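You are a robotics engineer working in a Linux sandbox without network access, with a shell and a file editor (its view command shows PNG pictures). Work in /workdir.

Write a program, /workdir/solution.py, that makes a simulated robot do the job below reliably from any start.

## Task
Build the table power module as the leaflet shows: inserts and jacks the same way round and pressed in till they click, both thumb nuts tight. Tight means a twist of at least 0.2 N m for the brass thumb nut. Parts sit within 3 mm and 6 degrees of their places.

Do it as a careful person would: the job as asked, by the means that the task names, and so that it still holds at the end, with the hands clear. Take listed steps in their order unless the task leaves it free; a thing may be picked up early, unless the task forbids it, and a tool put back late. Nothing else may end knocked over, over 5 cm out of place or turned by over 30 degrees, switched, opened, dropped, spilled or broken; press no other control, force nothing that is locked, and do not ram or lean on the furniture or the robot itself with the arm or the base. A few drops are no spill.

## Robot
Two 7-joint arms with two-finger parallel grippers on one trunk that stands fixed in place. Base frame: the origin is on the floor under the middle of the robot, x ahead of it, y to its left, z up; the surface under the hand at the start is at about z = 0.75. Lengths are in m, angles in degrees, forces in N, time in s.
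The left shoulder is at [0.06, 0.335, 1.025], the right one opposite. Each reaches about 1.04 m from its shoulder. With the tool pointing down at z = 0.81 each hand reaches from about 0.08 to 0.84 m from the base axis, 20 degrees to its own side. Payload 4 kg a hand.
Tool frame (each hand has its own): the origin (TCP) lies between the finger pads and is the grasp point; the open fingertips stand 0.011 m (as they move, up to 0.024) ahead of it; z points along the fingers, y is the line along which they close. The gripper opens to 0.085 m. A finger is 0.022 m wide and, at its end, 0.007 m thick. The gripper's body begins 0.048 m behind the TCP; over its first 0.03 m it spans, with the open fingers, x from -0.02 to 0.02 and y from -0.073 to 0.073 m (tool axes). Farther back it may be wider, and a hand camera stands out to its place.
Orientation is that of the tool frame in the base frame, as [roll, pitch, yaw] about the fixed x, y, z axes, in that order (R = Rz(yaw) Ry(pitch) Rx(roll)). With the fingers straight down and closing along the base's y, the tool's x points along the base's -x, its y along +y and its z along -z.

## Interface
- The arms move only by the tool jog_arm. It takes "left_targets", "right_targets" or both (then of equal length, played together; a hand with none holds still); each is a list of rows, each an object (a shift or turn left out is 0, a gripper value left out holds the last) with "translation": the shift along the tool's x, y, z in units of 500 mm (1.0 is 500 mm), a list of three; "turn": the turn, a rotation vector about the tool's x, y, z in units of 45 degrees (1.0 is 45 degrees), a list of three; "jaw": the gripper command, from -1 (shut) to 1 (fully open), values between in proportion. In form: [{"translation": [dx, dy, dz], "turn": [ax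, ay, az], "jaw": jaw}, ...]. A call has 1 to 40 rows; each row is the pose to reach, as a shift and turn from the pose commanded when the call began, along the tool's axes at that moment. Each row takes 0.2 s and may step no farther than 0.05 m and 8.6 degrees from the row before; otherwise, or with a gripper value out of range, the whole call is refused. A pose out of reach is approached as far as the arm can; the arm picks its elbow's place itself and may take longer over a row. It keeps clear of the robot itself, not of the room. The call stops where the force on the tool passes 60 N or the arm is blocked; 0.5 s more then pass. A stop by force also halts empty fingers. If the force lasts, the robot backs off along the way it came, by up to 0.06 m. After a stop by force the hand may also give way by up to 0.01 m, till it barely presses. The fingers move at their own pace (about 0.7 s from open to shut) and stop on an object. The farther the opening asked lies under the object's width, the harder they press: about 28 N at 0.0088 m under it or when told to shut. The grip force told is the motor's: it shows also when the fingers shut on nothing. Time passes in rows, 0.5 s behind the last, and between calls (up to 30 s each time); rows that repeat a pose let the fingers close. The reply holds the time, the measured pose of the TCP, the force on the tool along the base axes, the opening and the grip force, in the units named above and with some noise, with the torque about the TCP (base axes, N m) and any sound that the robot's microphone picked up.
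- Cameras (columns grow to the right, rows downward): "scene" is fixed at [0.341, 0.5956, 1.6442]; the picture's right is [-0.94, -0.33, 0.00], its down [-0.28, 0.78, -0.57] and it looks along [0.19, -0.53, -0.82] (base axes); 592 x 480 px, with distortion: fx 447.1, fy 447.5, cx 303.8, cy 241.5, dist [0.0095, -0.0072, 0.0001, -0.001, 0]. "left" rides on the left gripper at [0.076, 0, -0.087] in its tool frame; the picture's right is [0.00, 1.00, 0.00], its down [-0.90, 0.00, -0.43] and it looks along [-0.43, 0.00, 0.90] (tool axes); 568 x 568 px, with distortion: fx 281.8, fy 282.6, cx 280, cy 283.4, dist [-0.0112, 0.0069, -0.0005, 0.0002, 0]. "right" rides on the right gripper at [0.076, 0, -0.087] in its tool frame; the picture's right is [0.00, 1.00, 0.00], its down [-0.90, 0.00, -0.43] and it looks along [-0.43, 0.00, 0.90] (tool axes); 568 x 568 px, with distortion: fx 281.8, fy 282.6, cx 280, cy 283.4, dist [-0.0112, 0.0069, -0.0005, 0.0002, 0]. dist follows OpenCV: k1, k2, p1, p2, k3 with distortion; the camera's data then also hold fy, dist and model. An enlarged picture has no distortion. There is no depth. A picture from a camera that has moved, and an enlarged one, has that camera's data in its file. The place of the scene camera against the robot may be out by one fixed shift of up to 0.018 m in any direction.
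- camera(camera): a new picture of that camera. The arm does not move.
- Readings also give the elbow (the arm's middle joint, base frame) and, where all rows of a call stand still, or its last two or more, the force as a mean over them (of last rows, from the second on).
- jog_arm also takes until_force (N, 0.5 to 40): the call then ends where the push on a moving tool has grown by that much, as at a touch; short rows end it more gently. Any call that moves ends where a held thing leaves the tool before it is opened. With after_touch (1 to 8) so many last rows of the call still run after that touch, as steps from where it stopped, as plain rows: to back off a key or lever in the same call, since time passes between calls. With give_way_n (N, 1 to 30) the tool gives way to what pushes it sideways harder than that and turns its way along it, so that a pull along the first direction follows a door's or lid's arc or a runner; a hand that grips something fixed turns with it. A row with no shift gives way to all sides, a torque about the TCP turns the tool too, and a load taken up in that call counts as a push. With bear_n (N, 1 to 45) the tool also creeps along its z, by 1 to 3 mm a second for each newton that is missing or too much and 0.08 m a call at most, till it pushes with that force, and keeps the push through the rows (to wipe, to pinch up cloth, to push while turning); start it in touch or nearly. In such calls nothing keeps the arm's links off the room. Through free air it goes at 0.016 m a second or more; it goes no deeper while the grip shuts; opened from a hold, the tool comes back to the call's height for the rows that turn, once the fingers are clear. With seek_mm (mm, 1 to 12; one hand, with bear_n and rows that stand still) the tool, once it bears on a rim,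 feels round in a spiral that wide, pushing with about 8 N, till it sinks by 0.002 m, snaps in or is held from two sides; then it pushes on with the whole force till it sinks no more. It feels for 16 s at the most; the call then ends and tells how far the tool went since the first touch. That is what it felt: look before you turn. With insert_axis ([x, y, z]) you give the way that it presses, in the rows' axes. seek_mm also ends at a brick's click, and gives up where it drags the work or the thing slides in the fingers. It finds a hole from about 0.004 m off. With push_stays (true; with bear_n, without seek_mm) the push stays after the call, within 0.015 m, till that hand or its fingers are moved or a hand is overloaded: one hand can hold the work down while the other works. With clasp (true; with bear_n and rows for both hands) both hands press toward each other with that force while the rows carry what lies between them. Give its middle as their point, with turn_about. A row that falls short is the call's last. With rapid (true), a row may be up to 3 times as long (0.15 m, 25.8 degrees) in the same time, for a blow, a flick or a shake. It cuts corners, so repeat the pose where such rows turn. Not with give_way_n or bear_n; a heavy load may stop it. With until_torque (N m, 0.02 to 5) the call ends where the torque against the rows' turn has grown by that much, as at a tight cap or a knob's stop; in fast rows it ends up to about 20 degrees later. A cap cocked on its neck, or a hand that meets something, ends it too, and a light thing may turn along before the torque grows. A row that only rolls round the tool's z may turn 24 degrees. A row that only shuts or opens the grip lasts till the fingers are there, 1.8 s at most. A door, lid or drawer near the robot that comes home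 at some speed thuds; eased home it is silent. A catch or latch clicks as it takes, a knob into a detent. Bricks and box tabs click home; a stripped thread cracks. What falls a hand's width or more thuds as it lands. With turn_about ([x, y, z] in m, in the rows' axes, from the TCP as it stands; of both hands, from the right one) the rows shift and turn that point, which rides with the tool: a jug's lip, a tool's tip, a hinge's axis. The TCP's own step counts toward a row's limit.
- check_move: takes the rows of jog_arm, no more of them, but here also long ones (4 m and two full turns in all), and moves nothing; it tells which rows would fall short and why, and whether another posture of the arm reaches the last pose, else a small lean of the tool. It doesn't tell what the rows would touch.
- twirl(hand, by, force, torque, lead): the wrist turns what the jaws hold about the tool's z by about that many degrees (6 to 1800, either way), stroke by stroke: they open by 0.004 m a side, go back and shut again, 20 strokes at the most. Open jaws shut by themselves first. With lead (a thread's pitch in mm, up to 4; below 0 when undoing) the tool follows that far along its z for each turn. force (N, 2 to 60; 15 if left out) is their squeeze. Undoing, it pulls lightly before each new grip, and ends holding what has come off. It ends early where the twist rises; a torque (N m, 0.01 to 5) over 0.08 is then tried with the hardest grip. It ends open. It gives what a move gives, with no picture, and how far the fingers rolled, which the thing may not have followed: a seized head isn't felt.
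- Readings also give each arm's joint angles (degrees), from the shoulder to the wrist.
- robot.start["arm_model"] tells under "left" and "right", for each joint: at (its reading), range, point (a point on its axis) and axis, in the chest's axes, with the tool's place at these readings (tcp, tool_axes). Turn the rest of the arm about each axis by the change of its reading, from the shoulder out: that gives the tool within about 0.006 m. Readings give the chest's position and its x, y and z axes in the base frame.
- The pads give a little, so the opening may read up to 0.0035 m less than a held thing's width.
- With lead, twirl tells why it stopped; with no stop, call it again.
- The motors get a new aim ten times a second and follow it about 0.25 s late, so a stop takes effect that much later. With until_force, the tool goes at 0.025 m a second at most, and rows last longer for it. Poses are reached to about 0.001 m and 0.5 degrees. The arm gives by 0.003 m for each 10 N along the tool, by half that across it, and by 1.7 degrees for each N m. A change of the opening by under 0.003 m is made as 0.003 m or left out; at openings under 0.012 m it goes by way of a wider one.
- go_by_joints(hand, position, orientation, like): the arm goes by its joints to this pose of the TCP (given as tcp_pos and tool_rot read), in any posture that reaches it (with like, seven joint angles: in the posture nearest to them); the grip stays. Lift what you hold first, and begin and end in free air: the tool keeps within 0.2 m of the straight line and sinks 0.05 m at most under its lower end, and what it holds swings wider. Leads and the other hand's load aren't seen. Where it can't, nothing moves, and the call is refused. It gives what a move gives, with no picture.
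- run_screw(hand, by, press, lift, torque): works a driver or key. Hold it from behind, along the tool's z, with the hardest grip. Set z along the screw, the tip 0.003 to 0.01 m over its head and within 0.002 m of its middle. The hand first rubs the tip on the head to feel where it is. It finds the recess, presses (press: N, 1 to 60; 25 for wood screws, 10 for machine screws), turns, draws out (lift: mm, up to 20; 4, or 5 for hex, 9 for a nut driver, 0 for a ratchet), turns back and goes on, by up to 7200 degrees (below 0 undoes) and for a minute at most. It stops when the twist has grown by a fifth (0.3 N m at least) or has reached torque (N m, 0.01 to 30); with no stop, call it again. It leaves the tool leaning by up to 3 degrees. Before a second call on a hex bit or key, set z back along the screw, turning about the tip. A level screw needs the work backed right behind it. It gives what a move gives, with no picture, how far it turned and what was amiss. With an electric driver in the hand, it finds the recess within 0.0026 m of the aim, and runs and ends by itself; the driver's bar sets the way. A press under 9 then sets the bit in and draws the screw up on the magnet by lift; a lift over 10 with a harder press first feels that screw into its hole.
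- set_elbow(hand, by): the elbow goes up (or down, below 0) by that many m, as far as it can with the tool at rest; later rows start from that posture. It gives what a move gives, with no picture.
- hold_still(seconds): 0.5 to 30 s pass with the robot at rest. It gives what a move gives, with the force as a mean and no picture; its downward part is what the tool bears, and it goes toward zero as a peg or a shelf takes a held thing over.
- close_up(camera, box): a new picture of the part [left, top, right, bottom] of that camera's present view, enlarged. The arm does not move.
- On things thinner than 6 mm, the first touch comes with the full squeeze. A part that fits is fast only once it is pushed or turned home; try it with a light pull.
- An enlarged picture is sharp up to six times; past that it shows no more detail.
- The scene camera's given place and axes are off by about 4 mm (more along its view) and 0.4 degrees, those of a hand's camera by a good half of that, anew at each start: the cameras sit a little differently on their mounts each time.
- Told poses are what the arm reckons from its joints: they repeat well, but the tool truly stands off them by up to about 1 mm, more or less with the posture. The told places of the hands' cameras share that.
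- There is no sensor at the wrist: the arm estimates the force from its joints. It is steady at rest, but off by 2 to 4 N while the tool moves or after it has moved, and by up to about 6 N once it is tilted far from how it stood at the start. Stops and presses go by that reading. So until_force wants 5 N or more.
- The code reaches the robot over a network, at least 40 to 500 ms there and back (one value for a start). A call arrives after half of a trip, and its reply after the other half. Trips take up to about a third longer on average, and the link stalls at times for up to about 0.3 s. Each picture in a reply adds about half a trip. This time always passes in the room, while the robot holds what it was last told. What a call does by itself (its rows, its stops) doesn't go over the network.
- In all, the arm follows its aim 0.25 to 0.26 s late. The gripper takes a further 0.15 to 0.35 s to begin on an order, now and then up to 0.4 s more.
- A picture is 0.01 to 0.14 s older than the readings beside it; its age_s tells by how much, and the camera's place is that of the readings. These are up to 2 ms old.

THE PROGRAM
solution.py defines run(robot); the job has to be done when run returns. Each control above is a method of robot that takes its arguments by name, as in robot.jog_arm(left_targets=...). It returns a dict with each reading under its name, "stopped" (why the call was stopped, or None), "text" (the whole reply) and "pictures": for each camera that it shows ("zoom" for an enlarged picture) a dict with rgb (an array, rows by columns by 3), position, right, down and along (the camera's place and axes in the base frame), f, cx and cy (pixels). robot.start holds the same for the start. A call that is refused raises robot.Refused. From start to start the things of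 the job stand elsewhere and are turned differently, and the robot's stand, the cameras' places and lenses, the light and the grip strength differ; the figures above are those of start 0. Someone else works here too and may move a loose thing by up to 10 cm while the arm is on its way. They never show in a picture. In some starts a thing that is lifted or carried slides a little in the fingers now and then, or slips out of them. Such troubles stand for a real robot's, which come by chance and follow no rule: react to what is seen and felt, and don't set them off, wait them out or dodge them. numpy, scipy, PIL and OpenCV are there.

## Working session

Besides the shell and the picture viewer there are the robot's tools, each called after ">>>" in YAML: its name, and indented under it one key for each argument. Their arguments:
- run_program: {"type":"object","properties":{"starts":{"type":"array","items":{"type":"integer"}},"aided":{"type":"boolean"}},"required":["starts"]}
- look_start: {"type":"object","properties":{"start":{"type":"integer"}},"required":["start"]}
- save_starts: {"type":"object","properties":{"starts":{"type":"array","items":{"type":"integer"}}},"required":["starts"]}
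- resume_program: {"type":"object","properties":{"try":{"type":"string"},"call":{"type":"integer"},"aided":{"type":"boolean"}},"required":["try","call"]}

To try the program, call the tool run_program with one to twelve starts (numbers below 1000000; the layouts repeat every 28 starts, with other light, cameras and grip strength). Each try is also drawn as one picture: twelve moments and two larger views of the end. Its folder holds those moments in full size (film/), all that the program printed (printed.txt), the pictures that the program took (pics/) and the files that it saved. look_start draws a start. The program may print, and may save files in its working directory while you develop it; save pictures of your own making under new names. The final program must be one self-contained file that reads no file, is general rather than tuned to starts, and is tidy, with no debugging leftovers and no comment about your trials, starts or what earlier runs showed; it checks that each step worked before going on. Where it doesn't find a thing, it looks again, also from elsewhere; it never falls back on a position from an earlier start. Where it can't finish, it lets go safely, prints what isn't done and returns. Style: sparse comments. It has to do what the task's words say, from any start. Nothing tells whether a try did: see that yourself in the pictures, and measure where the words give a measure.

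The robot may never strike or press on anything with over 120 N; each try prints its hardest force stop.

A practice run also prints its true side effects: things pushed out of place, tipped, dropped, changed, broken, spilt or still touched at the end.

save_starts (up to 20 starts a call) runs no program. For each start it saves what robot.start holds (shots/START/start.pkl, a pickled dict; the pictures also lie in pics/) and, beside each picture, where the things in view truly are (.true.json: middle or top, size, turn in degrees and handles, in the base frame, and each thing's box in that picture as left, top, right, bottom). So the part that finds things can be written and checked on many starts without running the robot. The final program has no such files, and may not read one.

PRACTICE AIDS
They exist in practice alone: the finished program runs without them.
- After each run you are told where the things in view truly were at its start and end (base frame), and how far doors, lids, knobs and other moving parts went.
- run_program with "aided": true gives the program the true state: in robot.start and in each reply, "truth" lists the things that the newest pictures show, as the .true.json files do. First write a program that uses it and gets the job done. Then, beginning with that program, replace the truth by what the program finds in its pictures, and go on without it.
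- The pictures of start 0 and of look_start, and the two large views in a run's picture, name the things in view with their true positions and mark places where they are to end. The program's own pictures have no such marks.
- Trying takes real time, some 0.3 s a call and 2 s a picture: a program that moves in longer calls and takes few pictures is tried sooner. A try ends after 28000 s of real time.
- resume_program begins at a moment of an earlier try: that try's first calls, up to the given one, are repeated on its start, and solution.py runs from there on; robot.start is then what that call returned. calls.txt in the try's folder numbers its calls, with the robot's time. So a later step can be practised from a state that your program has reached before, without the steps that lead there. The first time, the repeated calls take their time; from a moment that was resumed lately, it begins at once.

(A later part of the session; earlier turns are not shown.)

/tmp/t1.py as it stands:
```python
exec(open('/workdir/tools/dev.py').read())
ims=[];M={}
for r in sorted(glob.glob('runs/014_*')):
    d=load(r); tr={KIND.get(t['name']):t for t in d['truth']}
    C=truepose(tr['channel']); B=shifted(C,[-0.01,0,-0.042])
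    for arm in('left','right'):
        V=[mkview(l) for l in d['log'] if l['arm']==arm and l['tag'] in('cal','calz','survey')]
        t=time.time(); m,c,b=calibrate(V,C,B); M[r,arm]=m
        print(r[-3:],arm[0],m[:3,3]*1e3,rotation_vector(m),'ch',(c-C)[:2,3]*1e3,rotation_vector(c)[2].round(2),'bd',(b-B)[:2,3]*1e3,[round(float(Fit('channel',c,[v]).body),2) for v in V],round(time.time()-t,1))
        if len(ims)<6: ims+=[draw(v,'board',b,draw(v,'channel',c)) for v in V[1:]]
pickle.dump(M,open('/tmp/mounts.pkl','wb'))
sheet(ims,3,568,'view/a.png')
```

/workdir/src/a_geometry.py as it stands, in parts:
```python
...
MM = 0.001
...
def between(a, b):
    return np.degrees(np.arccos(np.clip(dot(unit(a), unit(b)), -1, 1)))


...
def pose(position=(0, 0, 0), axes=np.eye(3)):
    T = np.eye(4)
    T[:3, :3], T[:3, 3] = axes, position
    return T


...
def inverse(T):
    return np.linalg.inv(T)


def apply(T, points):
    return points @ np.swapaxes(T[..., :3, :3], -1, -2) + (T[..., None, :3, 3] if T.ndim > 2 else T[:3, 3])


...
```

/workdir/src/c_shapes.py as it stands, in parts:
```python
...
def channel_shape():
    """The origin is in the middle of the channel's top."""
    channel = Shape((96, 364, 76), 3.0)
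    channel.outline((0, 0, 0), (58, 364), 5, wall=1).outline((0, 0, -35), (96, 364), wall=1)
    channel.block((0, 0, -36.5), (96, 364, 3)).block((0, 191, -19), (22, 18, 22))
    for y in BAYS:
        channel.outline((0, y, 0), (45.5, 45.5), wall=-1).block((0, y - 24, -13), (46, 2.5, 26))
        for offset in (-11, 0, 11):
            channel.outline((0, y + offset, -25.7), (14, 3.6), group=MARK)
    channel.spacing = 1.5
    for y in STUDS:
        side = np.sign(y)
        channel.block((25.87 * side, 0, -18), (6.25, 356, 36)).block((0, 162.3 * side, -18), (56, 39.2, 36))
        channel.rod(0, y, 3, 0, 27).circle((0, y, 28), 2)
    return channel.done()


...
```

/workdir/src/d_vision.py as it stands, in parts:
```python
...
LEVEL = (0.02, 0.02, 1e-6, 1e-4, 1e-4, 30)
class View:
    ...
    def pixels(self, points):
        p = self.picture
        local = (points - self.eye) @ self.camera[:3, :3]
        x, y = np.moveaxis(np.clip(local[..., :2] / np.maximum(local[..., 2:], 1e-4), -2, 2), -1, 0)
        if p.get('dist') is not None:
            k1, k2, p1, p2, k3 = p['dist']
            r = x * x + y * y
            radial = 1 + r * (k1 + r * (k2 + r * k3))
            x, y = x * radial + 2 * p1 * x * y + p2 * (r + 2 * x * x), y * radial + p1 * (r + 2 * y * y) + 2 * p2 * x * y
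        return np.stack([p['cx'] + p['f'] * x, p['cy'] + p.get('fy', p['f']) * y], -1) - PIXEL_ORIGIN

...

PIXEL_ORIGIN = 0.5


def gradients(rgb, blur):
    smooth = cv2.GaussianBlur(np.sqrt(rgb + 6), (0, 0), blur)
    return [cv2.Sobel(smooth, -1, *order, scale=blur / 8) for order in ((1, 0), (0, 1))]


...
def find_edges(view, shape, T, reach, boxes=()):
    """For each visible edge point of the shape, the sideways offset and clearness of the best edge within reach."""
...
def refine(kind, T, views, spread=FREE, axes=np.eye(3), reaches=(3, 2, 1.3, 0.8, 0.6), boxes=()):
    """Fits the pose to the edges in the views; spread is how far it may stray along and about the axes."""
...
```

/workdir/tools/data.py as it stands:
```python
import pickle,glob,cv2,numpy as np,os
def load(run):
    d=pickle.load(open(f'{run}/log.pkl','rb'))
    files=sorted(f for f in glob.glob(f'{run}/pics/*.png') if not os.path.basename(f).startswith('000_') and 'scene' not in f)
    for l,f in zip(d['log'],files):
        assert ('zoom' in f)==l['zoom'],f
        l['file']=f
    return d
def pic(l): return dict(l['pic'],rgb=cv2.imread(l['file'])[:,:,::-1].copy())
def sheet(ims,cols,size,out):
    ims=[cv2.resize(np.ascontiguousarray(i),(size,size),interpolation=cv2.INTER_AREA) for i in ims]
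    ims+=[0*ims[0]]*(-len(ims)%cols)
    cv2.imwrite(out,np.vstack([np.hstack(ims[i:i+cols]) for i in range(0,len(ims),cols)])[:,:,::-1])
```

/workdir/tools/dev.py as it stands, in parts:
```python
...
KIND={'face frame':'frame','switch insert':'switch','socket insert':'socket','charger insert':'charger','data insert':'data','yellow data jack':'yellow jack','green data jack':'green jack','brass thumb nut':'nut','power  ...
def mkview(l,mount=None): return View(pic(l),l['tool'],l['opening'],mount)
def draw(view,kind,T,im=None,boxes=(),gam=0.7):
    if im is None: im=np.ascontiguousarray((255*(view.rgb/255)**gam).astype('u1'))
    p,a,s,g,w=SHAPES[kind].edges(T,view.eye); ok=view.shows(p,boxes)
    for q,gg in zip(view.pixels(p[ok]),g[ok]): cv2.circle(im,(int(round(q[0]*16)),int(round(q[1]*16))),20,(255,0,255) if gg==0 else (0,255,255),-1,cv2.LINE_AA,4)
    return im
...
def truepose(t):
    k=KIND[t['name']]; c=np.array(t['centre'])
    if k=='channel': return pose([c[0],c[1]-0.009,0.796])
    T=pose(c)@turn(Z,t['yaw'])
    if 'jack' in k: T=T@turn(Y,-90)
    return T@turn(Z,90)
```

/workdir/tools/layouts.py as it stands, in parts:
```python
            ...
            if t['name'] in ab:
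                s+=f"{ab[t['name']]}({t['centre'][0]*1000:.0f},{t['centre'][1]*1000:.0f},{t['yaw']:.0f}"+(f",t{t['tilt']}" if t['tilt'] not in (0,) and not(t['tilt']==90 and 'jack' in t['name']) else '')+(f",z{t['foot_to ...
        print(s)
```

View /workdir/view/a.png

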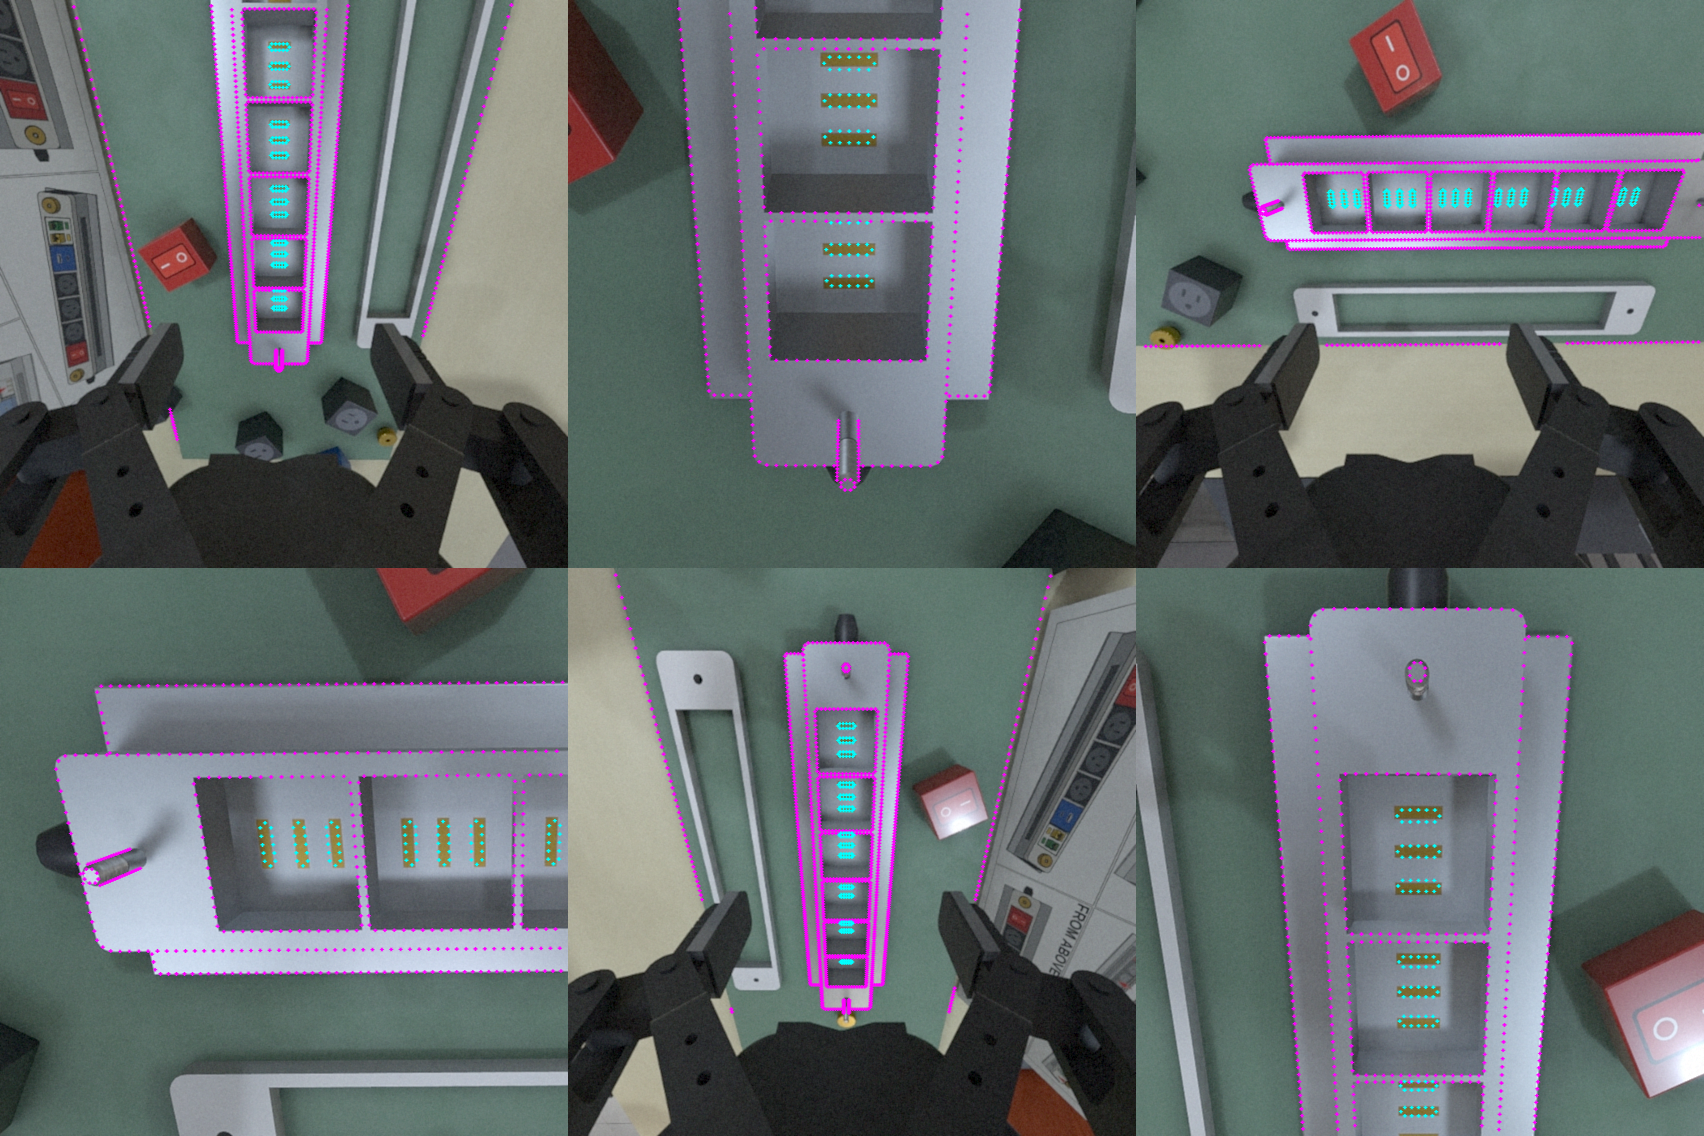

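```bash
cd /workdir && cat > tools/tune.py <<'E'
exec(open('/workdir/tools/dev.py').read())
from collections import defaultdict
from scipy.spatial import cKDTree
M=pickle.load(open('/tmp/mounts.pkl','rb'))
acc=defaultdict(list); err=defaultdict(list)
def add(kind,v,T):
    S=SHAPES[kind]; e=find_edges(v,S,T,1.2*MM)
    if e is None: return
    P=apply(inverse(T),e['points']); A=e['across']@T[:3,:3]
    d,i=cKDTree(S.points).query(P)
    k=kind.replace('yellow ','').replace('green ','')
    for j in np.nonzero((d<1.1*MM)&(e['clear']>0.6))[0]:
        p=S.points[i[j]]/MM; al=S.along[i[j]]; a=A[j].copy()
        if kind=='channel' and abs(p[1])<143.5 and abs(p[0])<23: p=p.copy(); p[1]=(p[1]%48)-24
        if S.bevel[i[j]]>0 and kind!='nut':
            if e['weight'][j]<0.5: continue
            n=S.face[i[j]]+S.other[i[j]]; a=a*np.sign(a@n)
            acc['box',k if 'jack' in kind else 'insert'].append([*np.abs(a),e['offset'][j]/MM*np.sign(A[j]@n)]); continue
        out=np.cross(al,Z)
        if np.abs(al).max()>0.9999:
            ax=int(abs(al[0])>0.5); key=(k,'xy'[ax],round(p[ax],2),round(p[2],1)); lat=a[ax]
            if kind in('channel','frame') and p[ax]<0: key=(k,'xy'[ax],round(-p[ax],2),round(p[2],1)); lat=-lat
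        else: key=(k,'round',int(S.sign[i[j]]),round(p[2],1),int(np.sign(p[0])) if kind in('charger','switch') else 0, int(np.hypot(*p[:2])>10)); lat=a@out
        acc[key].append([lat,a[2],e['offset'][j]/MM])
for r in sorted(glob.glob(sys.argv[1])):
    d=load(r)
    for l in d['log']:
        if (r,l['arm']) not in M: continue
        if l['tag']=='calz':
            v=mkview(l,M[r,l['arm']]); T=truepose([t for t in d['truth'] if 'channel' in t['name']][0])
            add('channel',v,refine('channel',T,[v],LEVEL).pose)
        t=l['thing']
        if t and t['name'] in KIND and (l['tag'] in('near','far') and 'frame' not in t['name'] or 'frame' in t['name'] and l['tag']=='hover') and t['tilt']==(90 if 'jack' in t['name'] else 0):
            k=KIND[t['name']]; v=mkview(l,M[r,l['arm']]); T=truepose(t)
            if 'jack' in k: T[2,3]=t['foot_top_z'][0]+0.0073
            if k=='nut': T[2,3]=t['foot_top_z'][0]+0.0075
            f=refine(k,T,[v],LEVEL); g=refine(k,f.pose,[v]); add(k,v,f.pose)
            err[k,l['tag']].append([*(f.pose-T)[:2,3]/MM,f.body,f.mark,*(g.pose-f.pose)[:3,3]/MM,between(g.pose[2,:3],f.pose[2,:3])])
for k in sorted(err): print(k,len(err[k]),np.median(err[k],0),np.std(err[k],0))
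for k in sorted(acc,key=str):
    a=np.array(acc[k])
    if len(a)<40: continue
    A=a[:,:-1]; w=np.ones(len(a))
    if k[0]=='box': A=np.c_[A,np.ones(len(a))]
    for _ in range(8):
        x=np.linalg.solve(A.T@(A*w[:,None])+np.eye(A.shape[1])*0.5,A.T@(w*a[:,-1])); w=1/(1+((a[:,-1]-A@x)/0.25)**2)
    print(tuple(float(q) if isinstance(q,float) else q for q in k),len(a),x,round(w.mean(),2))
E
python3 tools/tune.py 'runs/014_*'
```

```text
('charger', 'far') 5 [ 0.73  0.49  0.82  0.95 -1.23  1.83 -6.72  2.79] [0.72 0.8  0.07 0.05 1.15 1.16 3.86 1.71]
('charger', 'near') 5 [ 0.23  0.36  0.81  0.99 -0.    0.26 -1.22  0.43] [0.4  0.71 0.11 0.02 0.16 0.64 1.4  0.53]
('data', 'far') 5 [ 0.93  0.19  0.97  0.91  0.01  0.11 -0.58  0.22] [0.98 0.81 0.03 0.06 0.15 0.32 0.69 0.21]
('data', 'near') 5 [ 0.96 -0.31  0.97  0.96 -0.13  0.03 -0.39  0.23] [0.92 0.68 0.02 0.04 0.1  0.08 0.19 0.1 ]
('frame', 'hover') 5 [ 0.57 -0.05  0.81  0.86 -0.02  0.03  0.28  0.44] [0.3  0.46 0.04 0.13 0.03 0.21 0.14 0.19]
('green jack', 'far') 5 [ 0.86  1.1   0.9   0.    0.29  0.   -1.49  0.79] [1.1  0.6  0.25 0.   1.06 1.2  4.64 0.85]
('green jack', 'near') 10 [ 0.49  0.67  0.83  0.8  -0.14  0.29 -1.39  1.1 ] [1.4  0.64 0.22 0.44 0.51 3.07 5.07 3.41]
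('nut', 'far') 8 [ 1.03  0.27  0.72  0.99 -0.61  0.16 -8.27  4.43] [1.06 0.65 0.1  0.07 2.67 2.59 9.72 3.71]
('nut', 'near') 8 [ 0.23  0.07  0.79  0.91  0.08 -0.22 -2.87  4.31] [1.   1.01 0.06 0.05 1.2  1.35 2.67 1.79]
('socket', 'far') 15 [ 0.75  0.18  0.84  0.97  0.45  0.28 -2.59  0.4 ] [0.57 0.45 0.1  0.13 1.5  1.29 1.71 3.94]
('socket', 'near') 15 [ 0.41 -0.04  0.91  0.96 -0.16 -0.21 -1.18  0.39] [0.55 0.55 0.11 0.08 0.27 0.44 0.59 0.68]
('switch', 'far') 4 [-0.11  0.62  0.93  0.99  0.37  0.07 -1.92  0.41] [0.74 0.87 0.02 0.02 0.25 0.55 0.32 0.04]
('switch', 'near') 4 [-0.35  0.57  0.9   0.99 -0.15 -0.01 -1.08  0.52] [0.89 0.64 0.06 0.01 0.22 0.23 0.18 0.08]
('yellow jack', 'far') 6 [ 0.96  0.4   0.89  0.   -0.06  0.19  0.15  2.94] [0.99 0.83 0.08 0.3  2.68 0.71 7.69 8.19]
('yellow jack', 'near') 12 [ 0.73 -0.05  0.97  0.    0.02 -0.06 -0.21  0.88] [0.62 1.   0.01 0.35 0.41 0.54 2.51 2.03]
('box', 'insert') 5722 [ 0.41  0.41 -0.01 -0.45] 0.88
('box', 'jack') 2441 [ 0.02 -0.    0.01 -0.05] 0.84
('channel', 'round', 0, 0.0, 0, 1) 211 [0.25 0.  ] 0.82
('channel', 'round', 0, 28.0, 0, 1) 247 [ 0.01 -0.01] 0.83
('channel', 'x', 22.75, 0.0) 2263 [ 0.03 -0.55] 0.93
('channel', 'x', 29.0, 0.0) 1808 [ 0.08 -0.44] 0.94
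('channel', 'x', 48.0, -35.0) 3629 [-0.22  1.28] 0.9
('channel', 'x', 7.0, -25.7) 474 [ 0.94 -0.64] 0.94
('channel', 'y', 1.8, -25.7) 840 [ 0.14 -0.22] 0.92
('channel', 'y', 12.8, -25.7) 771 [ 1.12 -0.13] 0.84
('channel', 'y', 182.0, -35.0) 314 [-0.48  2.47] 0.86
('channel', 'y', 182.0, 0.0) 552 [0.06 0.  ] 0.9
('channel', 'y', 22.75, 0.0) 2163 [-0.03  0.  ] 0.92
('channel', 'y', 9.2, -25.7) 775 [ 0.85 -0.23] 0.92
('charger', 'round', -1, 19.0, -1, 0) 40 [-0.    0.03] 0.89
('charger', 'round', -1, 19.0, -1, 1) 40 [-0.04  0.07] 0.87
('charger', 'round', 1, 19.0, -1, 0) 60 [-0.09  0.05] 0.87
('charger', 'x', -10.5, 19.0) 40 [0.03 0.19] 0.94
('charger', 'x', -5.7, 19.0) 40 [0.01 0.18] 0.98
('charger', 'x', -6.4, 19.0) 40 [-0.06  0.16] 0.95
('charger', 'x', -9.8, 19.0) 40 [0.09 0.21] 0.98
('charger', 'x', 11.05, 19.0) 80 [-0.04  0.15] 0.98
('charger', 'x', 11.95, 19.0) 90 [-0.13  0.21] 0.99
('charger', 'x', 4.65, 19.0) 100 [-0.21  0.16] 0.97
('charger', 'x', 5.55, 19.0) 80 [-0.07  0.25] 0.99
('charger', 'y', -7.8, 19.0) 40 [0.04 0.07] 0.89
('charger', 'y', 7.8, 19.0) 40 [-0.07  0.1 ] 0.91
('data', 'x', -12.5, 19.0) 140 [-0.01  0.09] 0.98
('data', 'x', -18.5, 19.0) 140 [0.01 0.15] 0.97
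('data', 'x', -8.6, 19.0) 174 [ 0.12 -0.04] 0.9
('data', 'x', 8.6, 19.0) 180 [-0.19 -0.28] 0.93
('data', 'y', -16.5, 19.0) 40 [0.02 0.16] 0.98
('data', 'y', -18.1, 19.0) 110 [0.14 0.19] 0.97
('data', 'y', -2.9, 19.0) 108 [-0.25 -0.43] 0.74
('data', 'y', -4.5, 19.0) 40 [0.01 0.1 ] 0.99
('data', 'y', 16.5, 19.0) 40 [-0.03  0.07] 0.98
('data', 'y', 18.1, 19.0) 102 [-0.21 -0.32] 0.8
('data', 'y', 2.9, 19.0) 105 [ 0.17 -0.11] 0.87
('data', 'y', 4.5, 19.0) 40 [0.03 0.12] 0.98
('frame', 'round', 0, 6.0, 0, 1) 41 [-0.    0.37] 0.64
('frame', 'round', 1, 6.0, 0, 1) 131 [-0.54  0.1 ] 0.63
('frame', 'x', 23.15, -6.0) 267 [ 0.87 -0.91] 0.52
('frame', 'x', 23.15, 6.0) 949 [-0.16  0.  ] 0.77
('frame', 'x', 29.0, 6.0) 1091 [ 0.24 -0.2 ] 0.87
('frame', 'y', 143.3, -6.0) 99 [0.06 0.  ] 0.74
('frame', 'y', 143.3, 6.0) 147 [-0.01 -0.22] 0.79
('frame', 'y', 182.0, 6.0) 70 [0.07 0.33] 0.55
('jack', 'x', -2.4, 14.0) 48 [0.4  0.15] 0.85
('jack', 'x', -5.8, 14.0) 49 [0.44 0.13] 0.86
('jack', 'x', 5.6, 14.0) 77 [0.43 0.17] 0.84
('jack', 'y', -6.0, 14.0) 80 [-0.43 -0.36] 0.56
('jack', 'y', 6.0, 14.0) 86 [-0.03  0.  ] 0.78
('nut', 'round', 0, -1.0, 0, 1) 273 [-0.2  -0.31] 0.56
('nut', 'round', 0, 6.5, 0, 1) 954 [-0.2   0.24] 0.54
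('nut', 'round', 1, 7.5, 0, 0) 256 [-0.07  0.64] 0.81
('socket', 'round', -1, 19.0, 0, 1) 2057 [-0.14  0.06] 0.96
('socket', 'round', 1, 19.0, 0, 0) 284 [-0.09  0.  ] 0.91
('socket', 'round', 1, 19.0, 0, 1) 58 [-0.21  0.06] 0.97
('socket', 'y', -5.2, 19.0) 148 [0.01 0.07] 0.97
('socket', 'y', -7.8, 19.0) 149 [0.08 0.1 ] 0.96
('socket', 'y', 5.1, 19.0) 145 [0.05 0.08] 0.97
('socket', 'y', 7.7, 19.0) 145 [-0.02  0.08] 0.97
('switch', 'round', -1, 19.0, -1, 0) 64 [-0.04  0.  ] 0.98
('switch', 'round', -1, 19.0, -1, 1) 96 [-0.    0.03] 0.96
('switch', 'round', 1, 19.0, -1, 0) 64 [-0.14  0.03] 0.97
('switch', 'round', 1, 19.0, -1, 1) 80 [-0.03  0.06] 0.93
('switch', 'round', 1, 19.0, 1, 1) 48 [-0.02  0.07] 0.93
('switch', 'x', -15.9, 19.0) 72 [0.03 0.06] 0.98
('switch', 'x', -17.2, 19.0) 80 [0.07 0.01] 0.99
('switch', 'x', 15.9, 19.0) 72 [-0.13  0.01] 0.97
('switch', 'x', 17.2, 19.0) 80 [-0.15  0.09] 0.97
('switch', 'y', -0.75, 19.0) 40 [0.01 0.04] 0.98
('switch', 'y', -11.0, 19.0) 144 [0.12 0.04] 0.99
('switch', 'y', -9.65, 19.0) 136 [0.03 0.06] 0.99
('switch', 'y', 0.75, 19.0) 40 [0.05 0.03] 0.99
('switch', 'y', 11.0, 19.0) 144 [-0.17  0.05] 0.98
('switch', 'y', 9.65, 19.0) 136 [-0.07  0.02] 0.99
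```

```bash
cd /workdir && cat > /tmp/t2.py <<'E'
exec(open('/workdir/tools/dev.py').read())
PIXEL_ORIGIN=0
rows=[]
for r in sorted(glob.glob('runs/014_*')):
    d=load(r); L=d['log']
    for a,b in zip(L,L[1:]):
        if b['tag'] in('calz','near','tile') and not a['zoom']:
            F,Zm=mkview(a),mkview(b); p=Zm.picture
            u,v=np.meshgrid(np.arange(568.),np.arange(568.))
            P=Zm.eye+np.stack([(u-p['cx'])/p['f'],(v-p['cy'])/p['f'],0*u+1],-1)@Zm.camera[:3,:3].T
            k=p['f']/281.8
            A=cv2.remap(F.rgb.sum(2),F.pixels(P).astype('f4'),None,cv2.INTER_CUBIC); Bm=cv2.GaussianBlur(Zm.rgb.sum(2),(0,0),0.6*k)
            W=np.eye(2,3,dtype='f4')
            try: cc,W=cv2.findTransformECC(Bm,A,W,cv2.MOTION_TRANSLATION,(3,50,1e-5))
            except Exception: continue
            rows.append([k,W[0,2],W[1,2],cc])
a=np.array(rows); a=a[a[:,3]>0.98]
for i in(1,2): print(np.polyfit(a[:,0],a[:,i],1), np.std(a[:,i]-np.polyval(np.polyfit(a[:,0],a[:,i],1),a[:,0])))
print(len(a),a[:6])
E
python3 /tmp/t2.py
```

```text
[-0.42  0.58] 0.8665241920849193
[-0.35  0.18] 0.9494576799993396
120 [[ 1.88  0.33 -0.3   0.99]
 [ 1.88 -0.09 -0.26  0.99]
 [ 3.33 -0.78 -1.11  0.99]
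 [ 2.57 -0.76 -0.68  1.  ]
 [ 2.48 -0.45 -1.03  0.99]
 [ 5.35 -0.81 -0.57  0.99]]
```

```bash
cd /workdir && python3 - <<'E'
import re
s=open('src/d_vision.py').read()
s=s.replace("""    smooth = cv2.GaussianBlur(np.sqrt(rgb + 6), (0, 0), blur)
    return [cv2.Sobel(smooth, -1, *order, scale=blur / 8) for order in ((1, 0), (0, 1))]
""","""    smooth = cv2.GaussianBlur((rgb + 6) ** GAM, (0, 0), blur)
    level = GAM * 2 * cv2.GaussianBlur(smooth, (0, 0), 3 * blur + 1) ** (1 - 0.5 / GAM)
    return [cv2.Sobel(smooth, -1, *order, scale=blur / 8) / level for order in ((1, 0), (0, 1))]
""").replace("PIXEL_ORIGIN = 0.5\n","import os\nGAM = float(os.environ.get('GAM', 1))\n").replace("- PIXEL_ORIGIN","- 0.5")
open('src/d_vision.py','w').write(s)
s=open('src/c_shapes.py').read()
s=s.replace("(0, 0, -35), (96, 364)","(0, 0, -34), (96, 364)").replace("(0, 0, -36.5), (96, 364, 3)","(0, 0, -36), (96, 364, 4)").replace("(-11, 0, 11)","(-12, 0, 12)").replace("-25.7), (14, 3.6)","-25.8), (16, 4)")
open('src/c_shapes.py','w').write(s)
E
for g in 1 1.6; do echo GAM $g; export GAM=$g; python3 /tmp/t1.py | cut -c1-90 | head -4; python3 tools/tune.py 'runs/014_*' | grep -E "far|near|hover|box|channel|nut|jack|frame|'socket', 'r" | cut -c1-130; done
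```

```text
GAM 1
112 l [ 1.63  1.35 -5.06] [ 0.18 -0.08  0.03] ch [-0.    0.37] -0.11 bd [0.86 0.06] [0.71,
112 r [-1.31  0.37 -0.7 ] [0.07 0.08 0.11] ch [ 1.14 -0.36] 0.02 bd [1.93 0.44] [0.69, 0.7
113 l [-0.77  0.81 -1.83] [-0.09 -0.23  0.03] ch [-0.49 -0.26] -0.11 bd [ 0.11 -0.23] [0.5
113 r [-0.7   3.06 -1.4 ] [-0.02 -0.14  0.17] ch [0.58 1.11] 0.01 bd [0.85 1.47] [0.76, 0.
('charger', 'far') 5 [ 0.68  0.36  0.8   0.95 -1.56  3.15 -6.61  3.38] [0.62 0.83 0.08 0.05 1.3  0.97 3.02 2.92]
('charger', 'near') 5 [ 0.25  0.25  0.8   0.99  0.01  0.13 -0.91  0.43] [0.42 0.71 0.11 0.02 0.12 0.57 1.39 0.55]
('data', 'far') 5 [ 0.88  0.    0.97  0.92 -0.03  0.11 -0.54  0.22] [1.02 0.81 0.02 0.06 0.12 0.27 0.63 0.19]
('data', 'near') 5 [ 0.98 -0.3   0.97  0.96 -0.06  0.01 -0.16  0.24] [0.88 0.74 0.02 0.05 0.05 0.04 0.21 0.07]
('frame', 'hover') 5 [0.53 0.02 0.8  0.88 0.02 0.05 0.51 0.5 ] [0.29 0.47 0.05 0.05 0.05 0.2  0.2  0.6 ]
('green jack', 'far') 5 [ 0.81  1.05  0.9   0.   -0.37  0.01 -1.25  0.84] [1.83 0.6  0.22 0.   1.05 1.37 4.97 0.53]
('green jack', 'near') 10 [ 0.67  0.68  0.88  0.8  -0.33  0.36 -1.2   1.19] [1.4  0.59 0.22 0.43 0.71 2.96 5.07 3.15]
('nut', 'far') 8 [  0.8    0.14   0.7    0.99  -0.54   0.07 -14.39   4.84] [1.01 0.79 0.1  0.07 2.65 2.8  9.98 3.12]
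('nut', 'near') 8 [ 0.26  0.09  0.78  0.92 -0.15 -0.36 -3.52  4.22] [0.97 0.99 0.07 0.04 1.15 1.44 2.37 2.12]
('socket', 'far') 15 [ 0.59  0.05  0.85  0.97  0.38  0.26 -2.31  0.37] [0.57 0.5  0.1  0.13 1.19 1.12 1.65 3.3 ]
('socket', 'near') 15 [ 0.35 -0.12  0.91  0.96 -0.06 -0.13 -0.98  0.39] [0.56 0.53 0.11 0.08 0.21 0.41 0.61 0.69]
('switch', 'far') 4 [-0.07  0.44  0.93  0.99  0.32  0.07 -1.67  0.38] [0.9  0.88 0.02 0.02 0.23 0.47 0.41 0.06]
('switch', 'near') 4 [-0.37  0.54  0.9   0.99 -0.1   0.02 -0.81  0.49] [0.86 0.65 0.06 0.01 0.16 0.17 0.18 0.09]
('yellow jack', 'far') 6 [ 1.    0.15  0.89  0.   -0.14  0.09  0.18  3.34] [0.97 0.92 0.09 0.28 2.67 0.7  7.71 8.18]
('yellow jack', 'near') 12 [ 0.7   0.02  0.97  0.    0.01 -0.01  0.01  0.8 ] [0.6  0.96 0.01 0.35 0.38 0.56 2.51 2.07]
('box', 'insert') 5728 [ 0.39  0.39 -0.01 -0.41] 0.88
('box', 'jack') 2450 [ 0.04  0.04  0.04 -0.07] 0.85
('channel', 'round', 0, 0.0, 0, 1) 209 [0.26 0.2 ] 0.82
('channel', 'round', 0, 28.0, 0, 1) 247 [0.01 0.17] 0.84
('channel', 'x', 22.75, 0.0) 2263 [ 0.01 -0.08] 0.94
('channel', 'x', 29.0, 0.0) 1803 [0.05 0.07] 0.95
('channel', 'x', 48.0, -34.0) 3627 [-0.33  1.03] 0.89
('channel', 'x', 8.0, -25.8) 463 [-0.05 -0.08] 0.95
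('channel', 'y', 10.0, -25.8) 772 [ 0.04 -0.04] 0.94
('channel', 'y', 14.0, -25.8) 725 [-0.04  0.02] 0.94
('channel', 'y', 182.0, -34.0) 344 [-0.47  1.7 ] 0.86
('channel', 'y', 182.0, 0.0) 551 [0.13 0.09] 0.92
('channel', 'y', 2.0, -25.8) 840 [-0.03 -0.03] 0.94
('channel', 'y', 22.75, 0.0) 2167 [-0.02  0.09] 0.91
('frame', 'round', 0, 6.0, 0, 1) 41 [0.05 0.45] 0.66
('frame', 'round', 1, 6.0, 0, 1) 131 [-0.47  0.27] 0.66
('frame', 'x', 23.15, -6.0) 242 [ 0.95 -0.86] 0.57
('frame', 'x', 23.15, 6.0) 950 [-0.11  0.03] 0.81
('frame', 'x', 29.0, 6.0) 1091 [ 0.25 -0.16] 0.87
('frame', 'y', 143.3, -6.0) 98 [0.13 0.06] 0.69
('frame', 'y', 143.3, 6.0) 147 [ 0.02 -0.01] 0.78
('frame', 'y', 182.0, 6.0) 70 [0.16 0.44] 0.61
('jack', 'x', -2.4, 14.0) 47 [0.42 0.16] 0.94
('jack', 'x', -5.8, 14.0) 48 [0.46 0.13] 0.95
('jack', 'x', 5.6, 14.0) 55 [0.46 0.16] 0.94
('jack', 'y', -6.0, 14.0) 80 [-0.47 -0.36] 0.63
('jack', 'y', 6.0, 14.0) 86 [-0.01 -0.  ] 0.75
('nut', 'round', 0, -1.0, 0, 1) 267 [-0.19 -0.33] 0.57
('nut', 'round', 0, 6.5, 0, 1) 954 [-0.31  0.61] 0.56
('nut', 'round', 1, 7.5, 0, 0) 256 [-0.05  0.63] 0.82
('socket', 'round', -1, 19.0, 0, 1) 2059 [-0.12  0.08] 0.97
('socket', 'round', 1, 19.0, 0, 0) 283 [-0.09  0.01] 0.91
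('socket', 'round', 1, 19.0, 0, 1) 58 [-0.21  0.09] 0.97
GAM 1.6
112 l [ 1.62  1.32 -5.07] [ 0.18 -0.08  0.02] ch [0.01 0.36] -0.1 bd [0.81 0.07] [0.71, 0.
112 r [-1.32  0.35 -0.74] [0.07 0.08 0.11] ch [ 1.14 -0.35] 0.02 bd [1.84 0.37] [0.69, 0.7
113 l [-0.78  0.8  -1.83] [-0.09 -0.23  0.02] ch [-0.49 -0.25] -0.11 bd [ 0.1  -0.19] [0.5
113 r [-0.69  3.05 -1.39] [-0.02 -0.14  0.16] ch [0.58 1.11] 0.01 bd [0.86 1.49] [0.77, 0.
('charger', 'far') 5 [ 0.68  0.33  0.74  0.98 -1.54  2.8  -6.67  3.34] [0.65 0.76 0.1  0.02 1.37 0.75 2.76 3.07]
('charger', 'near') 5 [ 0.25  0.25  0.79  0.98  0.01  0.12 -0.9   0.43] [0.42 0.7  0.11 0.02 0.11 0.57 1.41 0.56]
('data', 'far') 5 [ 0.89 -0.01  0.97  0.94 -0.01  0.07 -0.63  0.21] [1.02 0.81 0.02 0.06 0.12 0.27 0.56 0.22]
('data', 'near') 5 [ 0.98 -0.3   0.97  0.96 -0.06  0.   -0.13  0.24] [0.88 0.73 0.02 0.05 0.05 0.04 0.2  0.05]
('frame', 'hover') 5 [0.52 0.07 0.8  0.93 0.02 0.03 0.51 0.41] [0.29 0.49 0.05 0.04 0.06 0.19 0.21 0.82]
('green jack', 'far') 5 [ 0.79  1.06  0.89  0.   -0.39 -0.03 -1.32  0.85] [1.83 0.62 0.21 0.   1.14 3.38 8.75 7.7 ]
('green jack', 'near') 10 [ 0.77  0.65  0.87  0.79 -0.19  0.08 -1.3   1.28] [1.4  0.58 0.22 0.42 0.47 2.94 4.78 3.32]
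('nut', 'far') 8 [  0.75   0.13   0.69   0.99  -0.69  -0.03 -14.91   4.4 ] [ 1.02  0.8   0.09  0.06  2.53  2.63 10.04  2.08]
('nut', 'near') 8 [ 0.25  0.09  0.78  0.92  0.18 -0.06 -3.47  3.33] [0.97 0.99 0.08 0.04 1.15 1.34 2.9  1.57]
('socket', 'far') 15 [ 0.55  0.04  0.84  0.97  0.38  0.26 -2.28  0.35] [0.57 0.5  0.1  0.13 1.03 0.85 1.55 2.43]
('socket', 'near') 15 [ 0.35 -0.12  0.9   0.96 -0.04 -0.13 -0.98  0.38] [0.56 0.52 0.11 0.08 0.21 0.41 0.61 0.7 ]
('switch', 'far') 4 [-0.08  0.44  0.92  0.99  0.31  0.07 -1.67  0.37] [0.91 0.88 0.02 0.02 0.23 0.48 0.42 0.08]
('switch', 'near') 4 [-0.37  0.54  0.9   0.99 -0.1   0.02 -0.8   0.48] [0.86 0.65 0.06 0.01 0.16 0.16 0.18 0.09]
('yellow jack', 'far') 6 [ 0.93  0.55  0.84  0.   -0.01  0.21 -0.12  3.27] [0.95 0.89 0.23 0.27 2.62 0.79 7.64 8.33]
('yellow jack', 'near') 12 [ 0.7   0.04  0.97  0.    0.01 -0.01 -0.11  0.58] [0.6  0.97 0.01 0.35 0.38 0.56 2.47 1.98]
('box', 'insert') 5715 [ 0.4   0.4  -0.   -0.43] 0.86
('box', 'jack') 2417 [ 0.06  0.07  0.07 -0.1 ] 0.83
('channel', 'round', 0, 0.0, 0, 1) 211 [0.26 0.2 ] 0.82
('channel', 'round', 0, 28.0, 0, 1) 249 [0.   0.17] 0.84
('channel', 'x', 22.75, 0.0) 2265 [ 0.01 -0.04] 0.94
('channel', 'x', 29.0, 0.0) 1804 [0.04 0.09] 0.95
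('channel', 'x', 48.0, -34.0) 3627 [-0.37  1.15] 0.88
('channel', 'x', 8.0, -25.8) 463 [-0.02 -0.06] 0.96
('channel', 'y', 10.0, -25.8) 772 [ 0.01 -0.05] 0.94
('channel', 'y', 14.0, -25.8) 725 [-0.02  0.01] 0.94
('channel', 'y', 182.0, -34.0) 345 [-0.5   1.74] 0.86
('channel', 'y', 182.0, 0.0) 551 [0.13 0.1 ] 0.93
('channel', 'y', 2.0, -25.8) 840 [-0.01 -0.02] 0.94
('channel', 'y', 22.75, 0.0) 2169 [-0.01  0.09] 0.92
('frame', 'round', 0, 6.0, 0, 1) 41 [0.03 0.46] 0.68
('frame', 'round', 1, 6.0, 0, 1) 131 [-0.36  0.26] 0.7
('frame', 'x', 23.15, -6.0) 234 [ 0.98 -0.42] 0.56
('frame', 'x', 23.15, 6.0) 950 [-0.08  0.04] 0.85
('frame', 'x', 29.0, 6.0) 1091 [ 0.23 -0.16] 0.88
('frame', 'y', 143.3, -6.0) 96 [ 0.17 -0.  ] 0.65
('frame', 'y', 143.3, 6.0) 147 [ 0.06 -0.07] 0.77
('frame', 'y', 182.0, 6.0) 70 [0.15 0.42] 0.63
('jack', 'x', -2.4, 14.0) 46 [0.42 0.18] 0.94
('jack', 'x', -5.8, 14.0) 50 [0.46 0.16] 0.95
('jack', 'x', 5.6, 14.0) 48 [0.46 0.17] 0.96
('jack', 'y', -6.0, 14.0) 80 [-0.45 -0.43] 0.77
('jack', 'y', 6.0, 14.0) 87 [-0.02 -0.01] 0.73
('nut', 'round', 0, -1.0, 0, 1) 264 [-0.19 -0.3 ] 0.58
('nut', 'round', 0, 6.5, 0, 1) 951 [-0.37  0.72] 0.57
('nut', 'round', 1, 7.5, 0, 0) 256 [-0.04  0.64] 0.82
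('socket', 'round', -1, 19.0, 0, 1) 2059 [-0.12  0.07] 0.97
('socket', 'round', 1, 19.0, 0, 0) 284 [-0.09  0.  ] 0.91
('socket', 'round', 1, 19.0, 0, 1) 58 [-0.21  0.08] 0.97
```

```bash
cd /workdir && python3 - <<'E'
s=open('src/d_vision.py').read()
s=s.replace("(rgb + 6) ** GAM","rgb + 6").replace("GAM * 2 * cv2.GaussianBlur(smooth, (0, 0), 3 * blur + 1) ** (1 - 0.5 / GAM)","2 * np.sqrt(cv2.GaussianBlur(smooth, (0, 0), 3 * blur + 1))").replace("import os\nGAM = float(os.environ.get('GAM', 1))\n\n\n","")
open('src/d_vision.py','w').write(s)
s=open('src/c_shapes.py').read()
s=s.replace("(0, 0, -34), (96, 364)","(0, 0, -32), (96, 364)").replace("(0, 0, -36), (96, 364, 4)","(0, 0, -35), (96, 364, 6)")
open('src/c_shapes.py','w').write(s)
E
python3 /tmp/t1.py >/dev/null; cat > /tmp/t3.py <<'E'
exec(open('/workdir/tools/dev.py').read())
M=pickle.load(open('/tmp/mounts.pkl','rb'))
ims=[];cnt={}
for r in ['runs/014_start126','runs/014_start115']:
    d=load(r)
    for l in d['log']:
        t=l['thing']
        if l['tag']=='near' and t['name'] in KIND and t['tilt']==(90 if 'jack' in t['name'] else 0):
            k=KIND[t['name']]; v=mkview(l,M[r,l['arm']]); T=truepose(t)
            if k in('data','yellow jack') or cnt.get(k,0)>=(2 if k=='nut' else 1): continue
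            cnt[k]=cnt.get(k,0)+1
            f=refine(k,T,[v],LEVEL); im=draw(v,k,f.pose,gam=0.55)
            if k=='nut' or 'jack' in k: im=im[130:440,130:440]
            ims.append(im)
sheet(ims,4,500,'view/a.png')
E
python3 /tmp/t3.py
```

```text
(no output)
```

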